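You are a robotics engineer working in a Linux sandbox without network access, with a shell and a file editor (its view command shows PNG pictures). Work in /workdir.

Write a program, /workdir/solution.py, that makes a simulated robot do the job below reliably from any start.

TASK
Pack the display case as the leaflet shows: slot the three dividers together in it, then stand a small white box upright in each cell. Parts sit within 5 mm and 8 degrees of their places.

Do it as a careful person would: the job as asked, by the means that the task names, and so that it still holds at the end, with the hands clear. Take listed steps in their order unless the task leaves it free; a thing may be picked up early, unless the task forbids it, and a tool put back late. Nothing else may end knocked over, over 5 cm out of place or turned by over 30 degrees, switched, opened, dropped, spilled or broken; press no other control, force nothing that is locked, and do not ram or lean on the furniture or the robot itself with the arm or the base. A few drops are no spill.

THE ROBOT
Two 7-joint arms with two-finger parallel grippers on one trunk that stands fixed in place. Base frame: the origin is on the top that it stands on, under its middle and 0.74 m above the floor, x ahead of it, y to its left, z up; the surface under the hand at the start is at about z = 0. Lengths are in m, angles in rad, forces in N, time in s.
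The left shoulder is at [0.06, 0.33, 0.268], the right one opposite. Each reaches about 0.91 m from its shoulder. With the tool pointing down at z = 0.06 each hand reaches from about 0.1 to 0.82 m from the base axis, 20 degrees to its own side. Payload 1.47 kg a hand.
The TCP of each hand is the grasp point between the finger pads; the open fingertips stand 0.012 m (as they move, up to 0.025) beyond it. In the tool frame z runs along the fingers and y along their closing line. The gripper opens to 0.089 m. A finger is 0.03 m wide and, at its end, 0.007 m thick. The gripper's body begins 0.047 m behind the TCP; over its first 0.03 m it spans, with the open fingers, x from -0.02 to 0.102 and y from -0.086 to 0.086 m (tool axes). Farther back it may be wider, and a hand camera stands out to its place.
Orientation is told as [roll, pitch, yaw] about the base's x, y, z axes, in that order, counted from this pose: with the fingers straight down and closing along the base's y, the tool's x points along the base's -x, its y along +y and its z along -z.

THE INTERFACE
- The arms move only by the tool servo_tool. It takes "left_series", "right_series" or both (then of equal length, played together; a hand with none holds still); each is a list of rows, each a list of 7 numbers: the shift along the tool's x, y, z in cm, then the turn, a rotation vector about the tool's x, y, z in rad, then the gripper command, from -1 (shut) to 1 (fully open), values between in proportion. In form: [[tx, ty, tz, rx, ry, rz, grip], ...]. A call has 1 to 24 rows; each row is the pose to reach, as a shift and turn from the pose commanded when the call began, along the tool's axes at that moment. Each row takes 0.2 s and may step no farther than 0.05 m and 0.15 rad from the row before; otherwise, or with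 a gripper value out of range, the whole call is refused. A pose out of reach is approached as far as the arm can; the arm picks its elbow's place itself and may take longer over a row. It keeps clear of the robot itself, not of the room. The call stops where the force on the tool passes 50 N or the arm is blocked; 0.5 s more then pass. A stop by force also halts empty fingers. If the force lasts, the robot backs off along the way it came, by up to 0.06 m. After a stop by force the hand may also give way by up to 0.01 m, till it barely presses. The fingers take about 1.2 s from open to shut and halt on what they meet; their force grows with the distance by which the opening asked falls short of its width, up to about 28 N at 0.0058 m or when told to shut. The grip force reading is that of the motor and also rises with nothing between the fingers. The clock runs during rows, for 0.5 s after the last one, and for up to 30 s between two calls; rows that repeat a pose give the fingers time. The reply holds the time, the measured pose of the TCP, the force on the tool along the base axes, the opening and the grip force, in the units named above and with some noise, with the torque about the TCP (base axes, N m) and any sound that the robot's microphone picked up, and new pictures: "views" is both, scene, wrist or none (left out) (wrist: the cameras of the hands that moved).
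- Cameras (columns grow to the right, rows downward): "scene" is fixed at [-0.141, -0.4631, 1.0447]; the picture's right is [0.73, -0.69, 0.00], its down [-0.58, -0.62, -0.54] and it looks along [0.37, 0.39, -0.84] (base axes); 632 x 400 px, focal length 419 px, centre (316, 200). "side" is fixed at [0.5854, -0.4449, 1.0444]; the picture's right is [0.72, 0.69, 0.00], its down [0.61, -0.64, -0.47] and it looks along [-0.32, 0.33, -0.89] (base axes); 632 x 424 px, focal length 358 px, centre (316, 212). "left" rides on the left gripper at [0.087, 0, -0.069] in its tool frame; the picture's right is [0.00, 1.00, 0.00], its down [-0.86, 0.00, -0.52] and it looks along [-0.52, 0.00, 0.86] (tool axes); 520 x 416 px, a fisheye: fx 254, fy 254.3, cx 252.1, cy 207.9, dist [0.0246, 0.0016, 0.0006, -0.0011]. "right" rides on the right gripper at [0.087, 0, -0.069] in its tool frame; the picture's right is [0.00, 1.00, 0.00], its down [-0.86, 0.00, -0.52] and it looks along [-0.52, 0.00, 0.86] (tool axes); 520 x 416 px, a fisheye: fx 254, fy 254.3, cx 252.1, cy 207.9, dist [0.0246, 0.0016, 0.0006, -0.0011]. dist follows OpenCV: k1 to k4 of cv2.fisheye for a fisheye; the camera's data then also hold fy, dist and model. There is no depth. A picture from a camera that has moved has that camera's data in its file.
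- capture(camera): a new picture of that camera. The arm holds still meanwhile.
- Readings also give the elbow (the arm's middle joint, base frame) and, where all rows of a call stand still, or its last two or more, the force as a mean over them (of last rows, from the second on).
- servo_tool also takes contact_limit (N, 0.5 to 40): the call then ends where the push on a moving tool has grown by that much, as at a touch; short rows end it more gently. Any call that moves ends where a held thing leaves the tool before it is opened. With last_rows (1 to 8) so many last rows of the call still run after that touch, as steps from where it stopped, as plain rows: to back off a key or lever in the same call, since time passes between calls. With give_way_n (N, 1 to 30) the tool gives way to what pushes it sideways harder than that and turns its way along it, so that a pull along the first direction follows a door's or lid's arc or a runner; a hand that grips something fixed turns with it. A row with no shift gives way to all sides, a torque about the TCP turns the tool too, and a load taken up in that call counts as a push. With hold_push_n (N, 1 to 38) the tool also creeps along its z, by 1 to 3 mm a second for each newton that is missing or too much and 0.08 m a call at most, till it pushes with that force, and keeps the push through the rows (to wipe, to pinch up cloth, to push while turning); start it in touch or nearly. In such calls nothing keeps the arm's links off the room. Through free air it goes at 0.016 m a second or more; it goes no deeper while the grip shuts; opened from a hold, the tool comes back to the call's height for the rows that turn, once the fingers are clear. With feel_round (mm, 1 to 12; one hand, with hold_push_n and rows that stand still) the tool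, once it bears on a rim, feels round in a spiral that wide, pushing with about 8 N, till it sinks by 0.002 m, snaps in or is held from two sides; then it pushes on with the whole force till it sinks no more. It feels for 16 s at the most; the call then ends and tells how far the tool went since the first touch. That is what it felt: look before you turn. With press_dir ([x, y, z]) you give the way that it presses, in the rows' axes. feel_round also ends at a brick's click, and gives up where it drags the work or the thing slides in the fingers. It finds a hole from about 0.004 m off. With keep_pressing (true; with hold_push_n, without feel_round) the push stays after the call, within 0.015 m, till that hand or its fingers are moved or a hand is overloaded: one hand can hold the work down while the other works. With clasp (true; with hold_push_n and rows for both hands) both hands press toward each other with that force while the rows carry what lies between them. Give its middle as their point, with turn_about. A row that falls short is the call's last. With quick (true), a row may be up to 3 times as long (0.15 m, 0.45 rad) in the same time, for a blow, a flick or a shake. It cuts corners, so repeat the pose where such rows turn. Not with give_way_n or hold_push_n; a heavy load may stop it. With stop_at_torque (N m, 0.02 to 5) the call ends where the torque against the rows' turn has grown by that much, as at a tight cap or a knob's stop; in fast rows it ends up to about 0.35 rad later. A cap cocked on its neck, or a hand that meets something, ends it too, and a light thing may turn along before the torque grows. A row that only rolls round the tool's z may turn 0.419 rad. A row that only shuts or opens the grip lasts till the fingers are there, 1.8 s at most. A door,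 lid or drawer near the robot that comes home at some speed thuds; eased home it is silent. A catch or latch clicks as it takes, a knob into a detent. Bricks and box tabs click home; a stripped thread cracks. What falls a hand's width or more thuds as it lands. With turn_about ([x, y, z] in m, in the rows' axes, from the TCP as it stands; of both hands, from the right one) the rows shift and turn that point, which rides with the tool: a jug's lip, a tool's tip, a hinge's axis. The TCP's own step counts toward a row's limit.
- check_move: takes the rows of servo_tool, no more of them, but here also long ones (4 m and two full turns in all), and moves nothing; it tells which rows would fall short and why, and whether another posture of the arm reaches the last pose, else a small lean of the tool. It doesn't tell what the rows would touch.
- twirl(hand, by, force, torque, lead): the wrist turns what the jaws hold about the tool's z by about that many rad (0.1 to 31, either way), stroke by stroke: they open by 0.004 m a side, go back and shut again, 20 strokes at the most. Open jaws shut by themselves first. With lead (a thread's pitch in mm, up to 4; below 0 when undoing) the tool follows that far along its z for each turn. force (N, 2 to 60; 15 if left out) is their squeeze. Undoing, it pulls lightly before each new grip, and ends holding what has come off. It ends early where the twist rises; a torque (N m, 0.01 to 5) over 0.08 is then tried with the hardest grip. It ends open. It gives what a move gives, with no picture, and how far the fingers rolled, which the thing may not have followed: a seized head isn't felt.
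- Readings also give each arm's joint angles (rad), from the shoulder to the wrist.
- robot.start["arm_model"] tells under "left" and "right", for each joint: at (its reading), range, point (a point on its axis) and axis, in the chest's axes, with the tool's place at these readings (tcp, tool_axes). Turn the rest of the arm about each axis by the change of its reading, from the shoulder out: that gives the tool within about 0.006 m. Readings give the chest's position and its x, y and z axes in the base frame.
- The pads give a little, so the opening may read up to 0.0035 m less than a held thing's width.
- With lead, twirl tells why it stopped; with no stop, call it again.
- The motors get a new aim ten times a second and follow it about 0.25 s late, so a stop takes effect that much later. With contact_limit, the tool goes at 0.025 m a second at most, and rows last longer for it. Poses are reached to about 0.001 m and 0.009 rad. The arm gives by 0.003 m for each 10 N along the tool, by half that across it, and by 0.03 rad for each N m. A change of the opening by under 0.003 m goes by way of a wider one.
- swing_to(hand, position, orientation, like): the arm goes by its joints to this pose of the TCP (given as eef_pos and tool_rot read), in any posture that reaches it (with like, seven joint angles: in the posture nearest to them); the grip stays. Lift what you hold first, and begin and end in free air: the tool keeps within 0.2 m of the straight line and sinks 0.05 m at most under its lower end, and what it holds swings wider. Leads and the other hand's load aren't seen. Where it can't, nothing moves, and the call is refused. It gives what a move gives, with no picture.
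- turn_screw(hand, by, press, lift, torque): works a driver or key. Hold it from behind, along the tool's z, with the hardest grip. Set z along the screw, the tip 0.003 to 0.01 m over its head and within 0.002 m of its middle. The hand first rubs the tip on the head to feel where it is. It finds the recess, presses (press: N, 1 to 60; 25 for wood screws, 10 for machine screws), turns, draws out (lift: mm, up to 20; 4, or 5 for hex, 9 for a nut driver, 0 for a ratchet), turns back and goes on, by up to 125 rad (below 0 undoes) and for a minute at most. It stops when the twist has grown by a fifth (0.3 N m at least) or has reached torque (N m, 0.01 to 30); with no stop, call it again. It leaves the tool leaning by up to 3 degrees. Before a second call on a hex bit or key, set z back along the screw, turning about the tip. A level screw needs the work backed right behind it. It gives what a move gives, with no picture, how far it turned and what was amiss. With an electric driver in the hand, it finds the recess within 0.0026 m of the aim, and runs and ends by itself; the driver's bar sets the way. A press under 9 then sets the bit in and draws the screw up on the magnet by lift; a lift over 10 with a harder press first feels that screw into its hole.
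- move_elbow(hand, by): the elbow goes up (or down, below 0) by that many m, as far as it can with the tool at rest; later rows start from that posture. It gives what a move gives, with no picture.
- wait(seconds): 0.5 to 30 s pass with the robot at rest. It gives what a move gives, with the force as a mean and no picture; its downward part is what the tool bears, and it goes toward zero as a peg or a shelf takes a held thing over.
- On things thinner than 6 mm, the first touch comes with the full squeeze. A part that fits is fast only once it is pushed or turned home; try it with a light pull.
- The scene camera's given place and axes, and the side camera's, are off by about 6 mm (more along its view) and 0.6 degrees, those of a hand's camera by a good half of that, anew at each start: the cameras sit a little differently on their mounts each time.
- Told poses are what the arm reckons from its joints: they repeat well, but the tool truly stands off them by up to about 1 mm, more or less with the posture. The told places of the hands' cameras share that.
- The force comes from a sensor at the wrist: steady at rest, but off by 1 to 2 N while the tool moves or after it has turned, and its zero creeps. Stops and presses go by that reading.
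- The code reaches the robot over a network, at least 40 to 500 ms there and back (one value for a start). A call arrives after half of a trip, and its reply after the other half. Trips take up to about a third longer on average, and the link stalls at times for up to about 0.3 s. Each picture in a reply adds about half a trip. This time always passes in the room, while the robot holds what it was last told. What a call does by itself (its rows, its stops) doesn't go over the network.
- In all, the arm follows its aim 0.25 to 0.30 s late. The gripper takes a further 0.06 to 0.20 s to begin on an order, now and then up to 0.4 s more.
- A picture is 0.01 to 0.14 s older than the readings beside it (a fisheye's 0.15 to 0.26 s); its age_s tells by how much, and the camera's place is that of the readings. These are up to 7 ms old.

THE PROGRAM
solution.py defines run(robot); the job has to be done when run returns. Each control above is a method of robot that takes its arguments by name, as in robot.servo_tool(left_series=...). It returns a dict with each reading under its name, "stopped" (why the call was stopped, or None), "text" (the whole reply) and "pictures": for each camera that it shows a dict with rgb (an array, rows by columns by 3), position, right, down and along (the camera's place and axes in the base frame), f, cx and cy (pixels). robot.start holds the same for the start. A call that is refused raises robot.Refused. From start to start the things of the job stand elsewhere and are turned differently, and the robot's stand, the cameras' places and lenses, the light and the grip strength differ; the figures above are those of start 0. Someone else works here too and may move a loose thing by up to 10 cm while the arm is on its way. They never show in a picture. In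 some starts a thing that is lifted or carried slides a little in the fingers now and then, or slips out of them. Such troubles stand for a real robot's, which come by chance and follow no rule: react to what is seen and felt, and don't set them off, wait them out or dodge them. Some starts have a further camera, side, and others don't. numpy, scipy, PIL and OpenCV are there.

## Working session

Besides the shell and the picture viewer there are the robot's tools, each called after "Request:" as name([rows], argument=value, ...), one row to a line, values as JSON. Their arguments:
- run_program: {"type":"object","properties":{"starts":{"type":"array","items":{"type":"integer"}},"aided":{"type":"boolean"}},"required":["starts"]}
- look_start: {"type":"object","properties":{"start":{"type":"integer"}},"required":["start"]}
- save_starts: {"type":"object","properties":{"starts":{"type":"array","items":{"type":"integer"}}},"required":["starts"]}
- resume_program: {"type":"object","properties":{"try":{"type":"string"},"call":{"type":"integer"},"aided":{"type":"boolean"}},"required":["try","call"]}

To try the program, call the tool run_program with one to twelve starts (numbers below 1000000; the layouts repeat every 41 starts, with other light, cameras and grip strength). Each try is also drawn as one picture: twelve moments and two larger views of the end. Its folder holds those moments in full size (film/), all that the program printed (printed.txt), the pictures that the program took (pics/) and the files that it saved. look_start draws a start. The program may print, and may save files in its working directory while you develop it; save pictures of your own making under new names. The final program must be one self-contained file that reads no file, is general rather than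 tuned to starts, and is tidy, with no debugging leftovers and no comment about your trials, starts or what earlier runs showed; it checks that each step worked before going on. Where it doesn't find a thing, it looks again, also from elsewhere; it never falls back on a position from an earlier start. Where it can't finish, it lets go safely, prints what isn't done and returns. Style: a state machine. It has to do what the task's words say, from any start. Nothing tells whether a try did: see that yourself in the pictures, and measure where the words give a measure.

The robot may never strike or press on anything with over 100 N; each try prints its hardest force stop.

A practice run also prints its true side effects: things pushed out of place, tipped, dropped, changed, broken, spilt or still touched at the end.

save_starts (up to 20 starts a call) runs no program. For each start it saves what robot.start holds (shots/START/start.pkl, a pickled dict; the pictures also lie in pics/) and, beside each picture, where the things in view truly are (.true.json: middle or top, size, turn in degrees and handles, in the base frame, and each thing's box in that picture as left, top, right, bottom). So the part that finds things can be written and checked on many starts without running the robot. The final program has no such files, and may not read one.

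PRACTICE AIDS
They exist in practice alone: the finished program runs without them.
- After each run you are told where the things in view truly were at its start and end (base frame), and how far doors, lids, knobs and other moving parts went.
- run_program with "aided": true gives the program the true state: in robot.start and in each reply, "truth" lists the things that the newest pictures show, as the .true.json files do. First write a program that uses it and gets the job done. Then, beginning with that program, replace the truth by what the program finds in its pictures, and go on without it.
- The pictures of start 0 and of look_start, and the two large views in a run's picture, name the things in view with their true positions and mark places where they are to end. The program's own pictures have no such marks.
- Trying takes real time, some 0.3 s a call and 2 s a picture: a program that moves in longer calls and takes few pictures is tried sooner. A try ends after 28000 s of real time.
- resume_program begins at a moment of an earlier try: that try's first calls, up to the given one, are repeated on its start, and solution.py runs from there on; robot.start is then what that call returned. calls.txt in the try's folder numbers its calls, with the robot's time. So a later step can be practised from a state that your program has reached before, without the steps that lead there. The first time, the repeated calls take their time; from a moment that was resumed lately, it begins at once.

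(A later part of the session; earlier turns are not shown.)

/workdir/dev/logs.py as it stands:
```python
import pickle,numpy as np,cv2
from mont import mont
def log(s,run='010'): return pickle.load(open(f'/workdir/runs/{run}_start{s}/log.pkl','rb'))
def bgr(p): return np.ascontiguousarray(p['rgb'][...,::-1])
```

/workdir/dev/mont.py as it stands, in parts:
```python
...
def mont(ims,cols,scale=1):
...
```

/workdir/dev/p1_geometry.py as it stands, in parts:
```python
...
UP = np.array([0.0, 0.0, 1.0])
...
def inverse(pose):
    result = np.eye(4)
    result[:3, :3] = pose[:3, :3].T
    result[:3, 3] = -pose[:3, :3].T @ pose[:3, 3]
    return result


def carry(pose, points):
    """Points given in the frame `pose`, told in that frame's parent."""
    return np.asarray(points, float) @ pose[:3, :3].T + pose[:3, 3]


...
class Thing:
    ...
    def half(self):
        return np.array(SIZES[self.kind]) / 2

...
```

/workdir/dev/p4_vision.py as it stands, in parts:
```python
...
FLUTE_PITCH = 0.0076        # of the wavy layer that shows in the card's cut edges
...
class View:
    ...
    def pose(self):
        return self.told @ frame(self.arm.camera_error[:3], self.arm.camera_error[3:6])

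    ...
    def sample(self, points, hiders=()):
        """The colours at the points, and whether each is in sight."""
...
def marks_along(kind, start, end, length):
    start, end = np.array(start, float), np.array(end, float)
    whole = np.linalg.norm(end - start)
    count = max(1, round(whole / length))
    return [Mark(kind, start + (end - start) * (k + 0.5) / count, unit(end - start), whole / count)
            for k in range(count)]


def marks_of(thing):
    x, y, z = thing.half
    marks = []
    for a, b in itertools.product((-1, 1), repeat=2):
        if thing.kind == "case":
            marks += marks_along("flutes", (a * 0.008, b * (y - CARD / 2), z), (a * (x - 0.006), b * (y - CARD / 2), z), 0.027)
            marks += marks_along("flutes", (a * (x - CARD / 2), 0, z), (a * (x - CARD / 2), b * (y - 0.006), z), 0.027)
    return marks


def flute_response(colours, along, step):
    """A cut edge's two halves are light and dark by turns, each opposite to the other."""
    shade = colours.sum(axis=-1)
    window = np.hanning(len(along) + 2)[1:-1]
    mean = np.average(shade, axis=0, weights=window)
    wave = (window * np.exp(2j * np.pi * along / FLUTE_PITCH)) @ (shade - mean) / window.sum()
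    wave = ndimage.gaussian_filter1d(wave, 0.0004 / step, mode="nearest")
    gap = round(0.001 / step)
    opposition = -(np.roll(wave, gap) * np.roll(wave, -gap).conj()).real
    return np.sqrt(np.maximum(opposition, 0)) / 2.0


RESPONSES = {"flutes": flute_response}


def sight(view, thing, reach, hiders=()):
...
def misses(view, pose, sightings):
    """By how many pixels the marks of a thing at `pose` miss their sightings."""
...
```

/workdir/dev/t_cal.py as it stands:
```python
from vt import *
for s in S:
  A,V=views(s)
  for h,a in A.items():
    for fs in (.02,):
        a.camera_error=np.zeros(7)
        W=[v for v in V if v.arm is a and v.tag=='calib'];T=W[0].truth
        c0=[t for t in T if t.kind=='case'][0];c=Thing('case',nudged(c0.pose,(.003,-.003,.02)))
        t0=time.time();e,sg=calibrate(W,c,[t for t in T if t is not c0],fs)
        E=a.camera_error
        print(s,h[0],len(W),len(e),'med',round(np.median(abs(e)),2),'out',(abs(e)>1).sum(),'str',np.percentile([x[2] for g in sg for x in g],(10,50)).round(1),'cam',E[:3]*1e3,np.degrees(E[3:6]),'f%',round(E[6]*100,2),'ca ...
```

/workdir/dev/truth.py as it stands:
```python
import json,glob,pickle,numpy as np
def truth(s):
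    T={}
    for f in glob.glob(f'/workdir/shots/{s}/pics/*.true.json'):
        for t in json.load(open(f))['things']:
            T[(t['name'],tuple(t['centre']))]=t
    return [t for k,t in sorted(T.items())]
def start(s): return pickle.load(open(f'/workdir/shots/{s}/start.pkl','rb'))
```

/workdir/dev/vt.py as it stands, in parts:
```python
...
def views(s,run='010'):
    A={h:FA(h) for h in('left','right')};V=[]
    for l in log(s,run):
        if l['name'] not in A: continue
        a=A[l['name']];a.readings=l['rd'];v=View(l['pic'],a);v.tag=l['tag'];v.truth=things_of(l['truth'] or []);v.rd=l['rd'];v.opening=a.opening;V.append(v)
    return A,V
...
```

View /workdir/v/c.png

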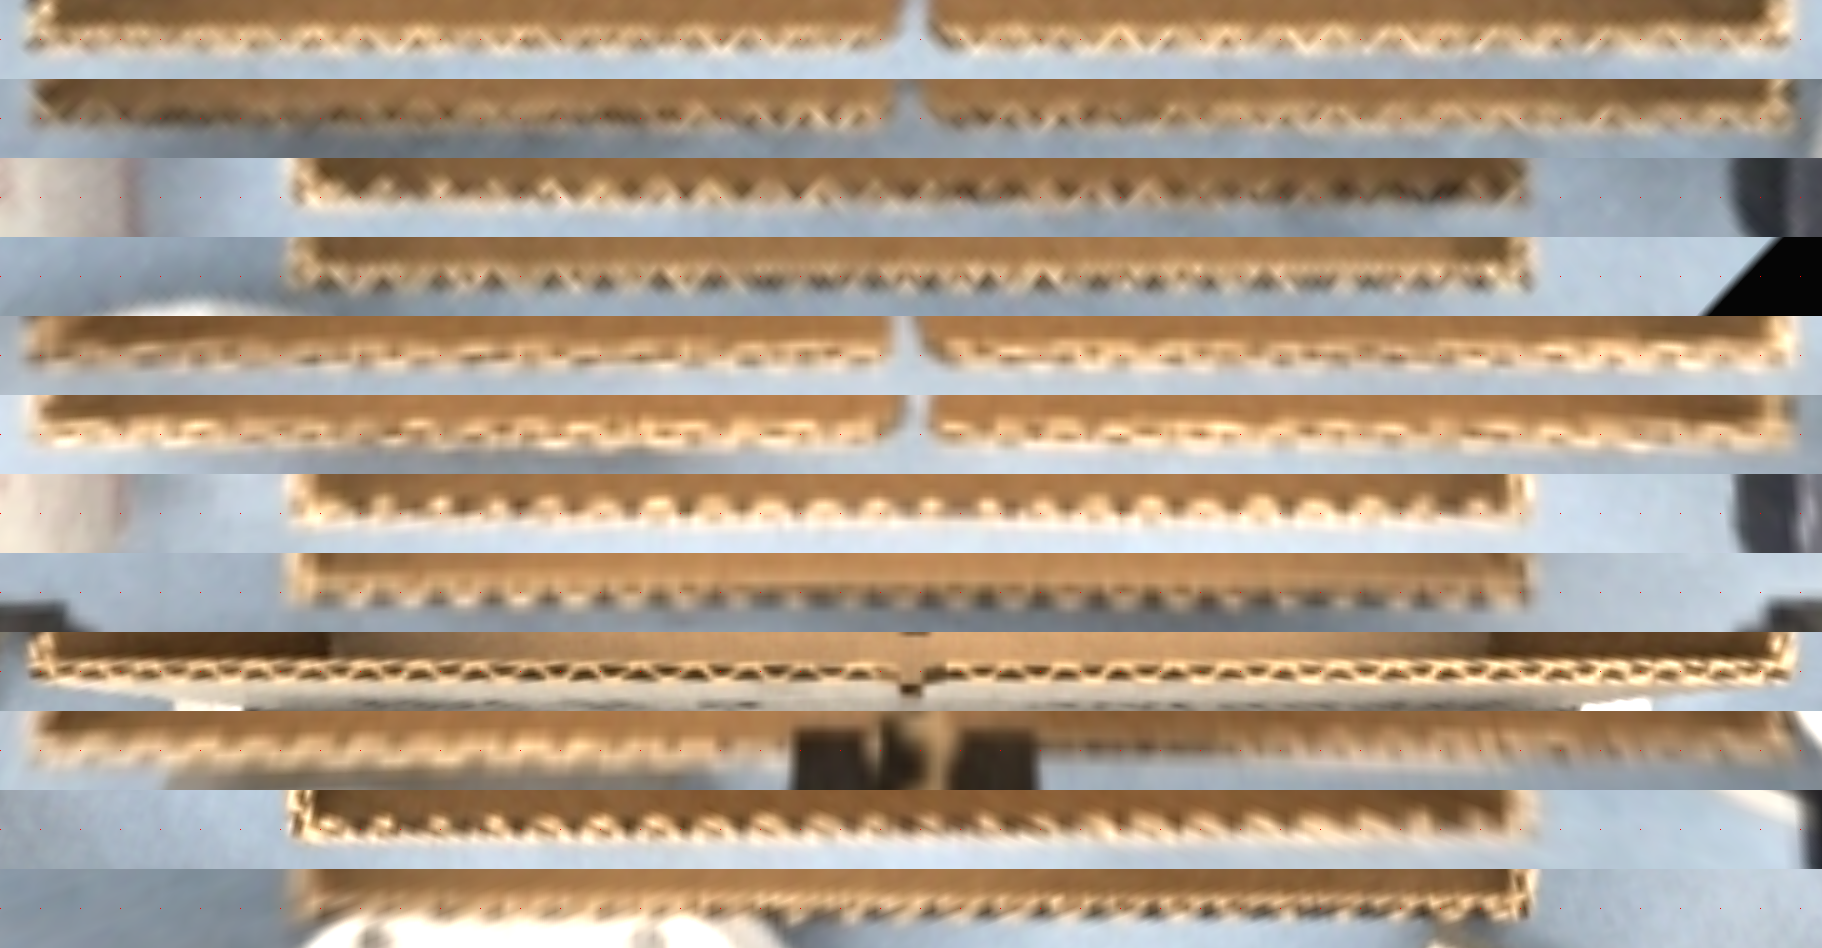

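```bash
cd /workdir/dev; python - <<'E'
s=open('p4_vision.py').read()
a=s.index('def flute_response');b=s.index('RESPONSES =')
s=s[:a]+'''def flute_response(colours, along, step):
    """A cut edge of the card is light and dark by turns."""
    shade = colours.sum(axis=-1)
    window = np.hanning(len(along) + 2)[1:-1]
    shade = shade - np.average(shade, axis=0, weights=window)
    wave = (window * np.exp(2j * np.pi * along / FLUTE_PITCH)) @ shade / window.sum()
    return ndimage.gaussian_filter1d(np.abs(wave), 0.0012 / step, mode="nearest") / 2.0


'''+s[b:]
open('p4_vision.py','w').write(s)
E
cat >> t_cal.py <<'E'
        r=np.concatenate([misses(v,c.pose,g)*[np.sign(np.cross(UP,m.along)@m.middle) for m,_,_ in g] for v,g in zip(W,sg)]);M=np.array([m.middle for g in sg for m,_,_ in g])
        print('        ',np.array([np.median(r[sel]) for sel in(M[:,1]>.085,M[:,1]<-.085,M[:,0]>.12,M[:,0]<-.12)]),c0.middle*1e3)
E
python t_cal.py | paste - -
```

```text
18 l 4 108 med 0.18 out 0 str [4.7 8. ] cam [ 1.08  1.   -5.05] [-0.2   0.13 -0.3 ] f% 0.37 case [0.32 0.29] -89.67 2.6	         [ 0.16  0.15 -0.07 -0.09] [ 285. -250.   40.]
18 r 4 100 med 0.22 out 2 str [ 7.8 11.8] cam [ 4.32 -3.24  1.43] [-0.04 -0.59  0.68] f% -0.54 case [0.08 1.62] -90.91 2.6	         [ 0.07  0.03  0.   -0.02] [ 285. -250.   40.]
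0 l 4 107 med 0.18 out 2 str [6.6 9.7] cam [-2.88 -0.15 -5.8 ] [-0.09  0.25  0.31] f% -0.06 case [0.98 0.46] -90.18 2.8	         [ 0.06  0.04 -0.02 -0.03] [235. 100.  40.]
0 r 4 103 med 0.29 out 18 str [3.  5.8] cam [-3.74 -4.88  1.88] [ 0.24  0.26 -0.31] f% 0.72 case [1.3 0.9] -89.57 2.9	         [-0.14 -0.21  0.04  0.05] [235. 100.  40.]
29 l 4 107 med 0.21 out 11 str [2.6 5. ] cam [ 2.24 -1.33  3.3 ] [-0.21  0.07  0.34] f% -0.34 case [0.3  1.41] -90.37 2.8	         [ 0.16  0.13 -0.04 -0.13] [ 285. -250.   40.]
29 r 4 100 med 0.19 out 2 str [5.4 8.4] cam [ 1.35  1.01 -1.08] [ 0.02 -0.1   0.17] f% 0.78 case [0.43 0.68] -90.24 2.7	         [ 0.15  0.12 -0.09 -0.15] [ 285. -250.   40.]
6 l 4 106 med 0.32 out 9 str [4.6 7.9] cam [ 1.16  1.62 -3.61] [ 0.26  0.25 -0.97] f% -0.43 case [-0.04  2.72] -89.1 2.6	         [ 0.27  0.12 -0.23 -0.12] [285. -50.  40.]
6 r 4 100 med 0.35 out 10 str [3.8 6. ] cam [-0.95 -1.26 -2.45] [ 0.01  0.68 -0.28] f% 0.44 case [1.15 2.06] -89.24 2.8	         [-0.15 -0.11  0.13  0.01] [285. -50.  40.]
22 l 4 106 med 0.13 out 0 str [ 6.1 10. ] cam [-0.74 -0.94 -0.45] [-0.25  0.39 -0.24] f% 0.06 case [0.92 0.9 ] -89.91 2.6	         [ 0.09  0.08 -0.06 -0.05] [185. 100.  40.]
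22 r 4 107 med 0.14 out 0 str [5.3 9.9] cam [ 3.62 -0.57 -2.29] [-0.05 -0.42  0.3 ] f% -0.34 case [0.62 0.64] -90.57 2.7	         [ 0.1   0.13 -0.05 -0.08] [185. 100.  40.]
8 l 4 106 med 0.12 out 6 str [5.1 8.5] cam [ 2.05 -1.94  1.23] [-0.27  0.08 -0.26] f% -0.41 case [0.83 0.83] -89.59 2.8	         [-0.    0.1  -0.03 -0.01] [285. 250.  40.]
8 r 4 109 med 0.17 out 6 str [ 6.1 11.1] cam [ 0.49 -0.59  1.95] [-0.19  0.04  0.14] f% 0.02 case [2.02 0.79] -90.31 2.5	         [ 0.1   0.15 -0.06 -0.14] [285. 250.  40.]
33 l 4 106 med 0.19 out 8 str [6.6 9.7] cam [-0.02 -2.47 -1.55] [-0.66  0.5  -0.96] f% 0.96 case [1.6  0.95] -89.06 2.8	         [ 0.04  0.13 -0.05 -0.03] [285. 150.  40.]
33 r 4 102 med 0.32 out 14 str [2.9 5.6] cam [-0.92 -0.41 -0.3 ] [-0.61  0.39  0.42] f% 1.05 case [1.99 0.9 ] -90.15 2.9	         [ 0.11  0.1  -0.08 -0.14] [285. 150.  40.]
2 l 4 106 med 0.22 out 5 str [3.8 6.3] cam [ 0.07  1.52 -7.53] [-0.41  0.68 -1.08] f% 0.84 case [0.81 1.53] -89.01 2.9	         [ 0.05  0.04 -0.04 -0.01] [285. 250.  40.]
2 r 4 104 med 0.29 out 3 str [ 7.7 12.9] cam [  5.6   -4.31 -12.5 ] [-0.85 -0.43  0.55] f% 2.88 case [0.26 0.58] -90.49 3.2	         [-0.04 -0.03 -0.    0.01] [285. 250.  40.]
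```

```bash
cd /workdir/dev; python - <<'E'
s=open('p4_vision.py').read()
a=s.index('def marks_of');b=s.index('def flute_response')
s=s[:a]+'''def marks_of(thing):
    x, y, z = thing.half
    marks = []
    for s in (-1, 1):
        if thing.kind == "case":
            marks += marks_along("card", (s * 0.008, s * y, z), (s * (x - 0.004), s * y, z), 0.02)
            marks += marks_along("card", (-s * (x - 0.004), s * y, z), (-s * 0.008, s * y, z), 0.02)
            marks += marks_along("card", (s * x, s * (y - 0.004), z), (s * x, -s * (y - 0.004), z), 0.02)
    return marks


def slope(profile, step, width=0.0007):
    """The height of the step at each place of a profile."""
    return ndimage.gaussian_filter1d(profile, width / step, axis=0, order=1, mode="nearest") * 2.5 * width / step


def card_response(colours, along, step):
    """Card, whether light or dark, gives way to something that isn't brown."""
    profile = colours.mean(axis=0)
    strangeness = profile @ (-0.5, 0, 1)
    inside = np.roll(strangeness / profile.mean(axis=1), round(0.002 / step))
    return slope(strangeness, step) * np.clip((0.4 - inside) / 0.1, 0, 1) / 6


'''+s[b:]
s=s.replace('{"flutes": flute_response}','{"flutes": flute_response, "card": card_response}')
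open('p4_vision.py','w').write(s)
E
python t_cal.py | paste - -
cat > /tmp/a.py <<'E'
import sys;sys.path.insert(0,'/workdir/dev')
from vt import *
for s in S:
    A,V=views(s);out=[]
    for v in V:
        if v.tag in('hover short','hover long','high short','high long'):
            t=min([t for t in v.truth if 'divider' in t.kind],key=lambda t:np.linalg.norm(t.middle-v.tool[:3,3]))
            e=np.sign(carry(inverse(t.pose),v.pose[:3,3])[0])
            ac=np.arange(-.01,.01,.0001);al=np.arange(-.02,.02,.0005)
            c,seen=v.sample(carry(t.pose,np.array([e*.055,0,.044])+ac[None,:,None]*[0,1,0]+al[:,None,None]*[1,0,0]))
            f=ac[flute_response(c,al,.0001).argmax()];sl=slope(c.mean(0)@(-.5,0,1),.0001,.0004)
            out.append(f'{v.tag[-4:]} {(f-(ac[sl.argmax()]+ac[sl.argmin()])/2)*1e3:.2f} w{(ac[sl.argmax()]-ac[sl.argmin()])*1e3:.1f}')
    print(s,out)
E
python /tmp/a.py
```

```text
18 l 4 155 med 0.09 out 1 str [3.6 4.7] cam [ 1.28  1.13 -6.67] [-0.19  0.05 -0.17] f% 0.68 case [ 0.05 -0.36] -89.8 2.8	         [ 0.06  0.09 -0.05 -0.07] [ 285. -250.   40.]
18 r 4 143 med 0.19 out 4 str [5.7 7.3] cam [ 4.68 -2.62  1.72] [ 0.06 -0.71  0.85] f% -0.96 case [-0.24  1.17] -91.14 2.9	         [-0.03 -0.03 -0.02 -0.03] [ 285. -250.   40.]
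0 l 4 153 med 0.2 out 16 str [3.3 4.9] cam [-2.33  0.   -7.7 ] [-0.12  0.22  0.04] f% 0.18 case [ 0.56 -0.18] -89.95 2.8	         [ 0.2   0.18 -0.13 -0.15] [235. 100.  40.]
0 r 4 149 med 0.27 out 16 str [2.7 4.2] cam [-4.58 -4.3   3.72] [ 0.27  0.55 -0.73] f% -0.3 case [0.49 0.22] -89.17 2.9	         [ 0.35  0.06 -0.08 -0.11] [235. 100.  40.]
29 l 4 153 med 0.12 out 0 str [3.4 4.4] cam [ 3.32 -1.26  2.13] [-0.24 -0.28  0.7 ] f% -0.18 case [-0.54  0.62] -90.84 2.8	         [ 0.09  0.1  -0.02 -0.12] [ 285. -250.   40.]
29 r 4 144 med 0.12 out 1 str [4.2 5.6] cam [ 1.72  1.57 -0.14] [ 0.09 -0.22  0.27] f% 0.19 case [-0.02  0.09] -90.37 2.9	         [ 0.04 -0.   -0.09 -0.1 ] [ 285. -250.   40.]
6 l 4 153 med 0.24 out 18 str [3.2 4.7] cam [ 1.69  1.62 -4.49] [ 0.2   0.08 -0.7 ] f% -0.53 case [-0.47  2.23] -89.46 3.0	         [ 0.33  0.1  -0.27 -0.04] [285. -50.  40.]
6 r 4 146 med 0.2 out 15 str [2.7 4.5] cam [-2.18 -0.63  1.44] [ 0.07  1.01 -0.55] f% -1.35 case [0.54 1.55] -88.95 2.8	         [ 0.09  0.05 -0.   -0.15] [285. -50.  40.]
22 l 4 151 med 0.11 out 4 str [4.1 6. ] cam [ 0.34 -0.38 -2.08] [-0.19  0.14 -0.17] f% 0.33 case [0.6  0.19] -90.11 2.9	         [ 0.1   0.09 -0.08 -0.12] [185. 100.  40.]
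22 r 4 154 med 0.13 out 2 str [3.7 5.5] cam [ 3.69 -0.65 -3.42] [-0.12 -0.47  0.47] f% -0.29 case [ 0.38 -0.09] -90.76 2.8	         [ 0.09  0.15 -0.1  -0.13] [185. 100.  40.]
8 l 4 149 med 0.11 out 4 str [4.  5.6] cam [ 2.69 -0.81  1.07] [-0.09 -0.07 -0.23] f% -0.59 case [0.16 0.26] -89.69 2.9	         [ 0.04  0.05 -0.07 -0.05] [285. 250.  40.]
8 r 4 156 med 0.13 out 9 str [3.9 5.5] cam [-0.08  0.04  2.14] [-0.04  0.32 -0.35] f% -0.29 case [1.7  0.21] -89.8 2.9	         [ 0.12  0.11 -0.11 -0.07] [285. 250.  40.]
33 l 4 152 med 0.21 out 4 str [3.5 6.2] cam [-0.85 -2.56 -0.45] [-0.76  0.8  -1.27] f% 0.16 case [1.16 0.43] -88.71 2.9	         [-0.03  0.04 -0.02 -0.06] [285. 150.  40.]
33 r 4 146 med 0.33 out 11 str [2.2 4.5] cam [-0.57 -1.23  1.58] [-0.89  0.13  0.94] f% -0.1 case [1.33 0.52] -90.89 2.9	         [-0.06  0.04  0.09  0.02] [285. 150.  40.]
2 l 4 153 med 0.16 out 10 str [3.3 5.8] cam [ 0.53  1.66 -5.84] [-0.43  0.63 -1.2 ] f% -0.08 case [0.   0.76] -88.84 3.3	         [ 0.06  0.06 -0.04 -0.05] [285. 250.  40.]
2 r 4 148 med 0.29 out 13 str [4.6 7.9] cam [  5.43  -4.92 -12.61] [-1.03 -0.49  0.95] f% 2.49 case [-0.15 -0.12] -90.89 3.1	         [ 0.05  0.16 -0.1  -0.11] [285. 250.  40.]
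18 ['hort -1.40 w3.6', 'hort -0.65 w2.1', 'long -1.95 w4.5', 'long -1.45 w3.9', 'long -0.50 w2.6', 'long -1.00 w1.8']
0 ['hort -0.15 w3.1', 'hort -0.35 w3.1', 'long -0.05 w3.3', 'long -0.05 w3.5', 'long -1.65 w3.5', 'long -1.35 w3.1']
29 ['hort -0.95 w2.7', 'hort -0.30 w2.8', 'long -1.65 w4.1', 'long -1.30 w3.6', 'long -0.75 w2.5', 'long -0.40 w2.6']
6 ['hort 0.25 w4.7', 'hort 0.30 w4.6']
22 ['hort -0.45 w1.7', 'hort -0.40 w2.2', 'long -1.40 w4.2', 'long -0.50 w2.0', 'long -0.65 w2.3', 'long -0.50 w2.0']
8 ['hort -1.70 w4.2', 'hort -1.45 w3.9', 'long -0.55 w2.1', 'long -1.30 w3.4', 'long -1.80 w4.4', 'long -1.30 w3.6']
33 ['hort -0.45 w2.1', 'hort -0.70 w2.8', 'long -0.70 w2.2', 'long -0.45 w2.1', 'long -0.50 w2.2', 'long -0.70 w2.6']
2 ['hort -0.65 w2.5', 'hort -0.65 w2.5']
```

```bash
cd /workdir/dev; sed -i "s/v.tag=='calib'\];T=W\[0\].truth/v.tag in('calib','survey')];T=W[3].truth/; s/for fs in (.02,)/for fs in (.003,)/" t_cal.py; python t_cal.py | grep med
cat > /tmp/a.py <<'E'
import sys;sys.path.insert(0,'/workdir/dev')
from vt import *
def strip(v,P,o,u,w,h,res=.00007):
    u=np.array(u,float);n=np.cross(UP,u);a=np.arange(-w/2,w/2,res);b=np.arange(-h/2,h/2,res)
    c,seen=v.sample(carry(P,np.array(o)+a[None,:,None]*u+b[:,None,None]*n));im=np.clip(c[...,::-1]*1.2,0,255).astype(np.uint8).copy();return im
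ims=[]
for s in (22,0,8,33):
    A,V=views(s);out=[]
    for v in V:
        if v.tag in('grip short','grip long'):
            t=min([t for t in v.truth if 'divider' in t.kind],key=lambda t:np.linalg.norm(t.middle-v.tool[:3,3]))
            e=np.sign(carry(inverse(t.pose),v.pose[:3,3])[0])
            ims.append(strip(v,t.pose,(e*(t.half[0]-.017),0,.044),(1,0,0),.044,.01))
cv2.imwrite('../v/c.png',mont(ims,3))
E
python /tmp/a.py
```

```text
18 l 7 208 med 0.12 out 4 str [2.1 4.4] cam [ 1.06  0.8  -5.14] [-0.26  0.03  0.03] f% 0.06 case [ 0.08 -0.37] -89.98 4.4
18 r 7 205 med 0.21 out 10 str [3.5 6.7] cam [ 4.98 -3.76  0.83] [-0.16 -0.42 -0.41] f% -0.7 case [-0.17  1.13] -89.82 4.3
0 l 7 218 med 0.19 out 22 str [2.4 4.4] cam [-1.83 -0.28 -7.16] [-0.18  0.1   0.11] f% -0.05 case [ 0.57 -0.18] -90.07 3.8
0 r 7 215 med 0.32 out 18 str [1.8 3.7] cam [-4.37 -4.89  5.67] [0.15 0.27 0.11] f% -1.11 case [0.4  0.23] -90.04 4.2
29 l 7 206 med 0.18 out 4 str [1.8 4.1] cam [ 2.42 -1.09  2.56] [-0.18  0.17 -0.14] f% -0.35 case [-0.56  0.53] -89.9 4.1
29 r 7 212 med 0.16 out 5 str [2.2 5. ] cam [1.65 1.2  1.18] [ 0.02 -0.07 -0.15] f% -0.36 case [-0.    0.08] -89.91 4.4
6 l 7 222 med 0.25 out 23 str [2.  4.1] cam [ 2.45  1.17 -4.7 ] [ 0.09 -0.26 -0.12] f% -0.51 case [-0.45  2.27] -90.12 5.0
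6 r 7 211 med 0.2 out 15 str [2.2 4.1] cam [-1.56 -0.36  0.63] [0.13 0.56 0.46] f% -1.05 case [0.54 1.51] -90.1 4.8
22 l 7 210 med 0.14 out 12 str [2.6 5.3] cam [ 0.18 -0.69 -1.49] [-0.25  0.22 -0.32] f% 0.08 case [0.61 0.19] -89.97 4.5
22 r 7 214 med 0.2 out 9 str [2.2 5. ] cam [ 3.21 -1.13 -3.8 ] [-0.22 -0.16 -0.17] f% -0.19 case [ 0.4  -0.04] -90.05 4.9
8 l 7 215 med 0.18 out 11 str [2.7 4.9] cam [ 2.15 -1.54  1.51] [-0.24 -0.05  0.09] f% -0.85 case [0.22 0.31] -90.01 5.2
8 r 7 212 med 0.18 out 22 str [2.4 4.9] cam [-0.3  -0.14  1.51] [-0.14  0.38 -0.34] f% -0.05 case [1.45 0.06] -89.82 5.0
33 l 7 213 med 0.25 out 12 str [2.4 5.5] cam [ 0.52 -2.97  0.67] [-0.85  0.19 -0.26] f% -0.33 case [1.12 0.52] -89.89 4.7
33 r 7 216 med 0.38 out 19 str [1.5 3.8] cam [-0.91  0.3   2.31] [-0.54  0.44  0.12] f% -0.24 case [1.32 0.66] -90.03 4.9
2 l 7 216 med 0.27 out 14 str [2.3 4.9] cam [ 1.95  1.94 -4.82] [-0.38  0.01 -0.14] f% -0.4 case [-0.04  0.83] -90.07 4.3
2 r 7 203 med 0.28 out 28 str [3.2 6.7] cam [ 2.45 -4.52 -8.33] [-0.93  0.33  0.08] f% 0.92 case [-0.06  0.01] -89.93 5.4
```

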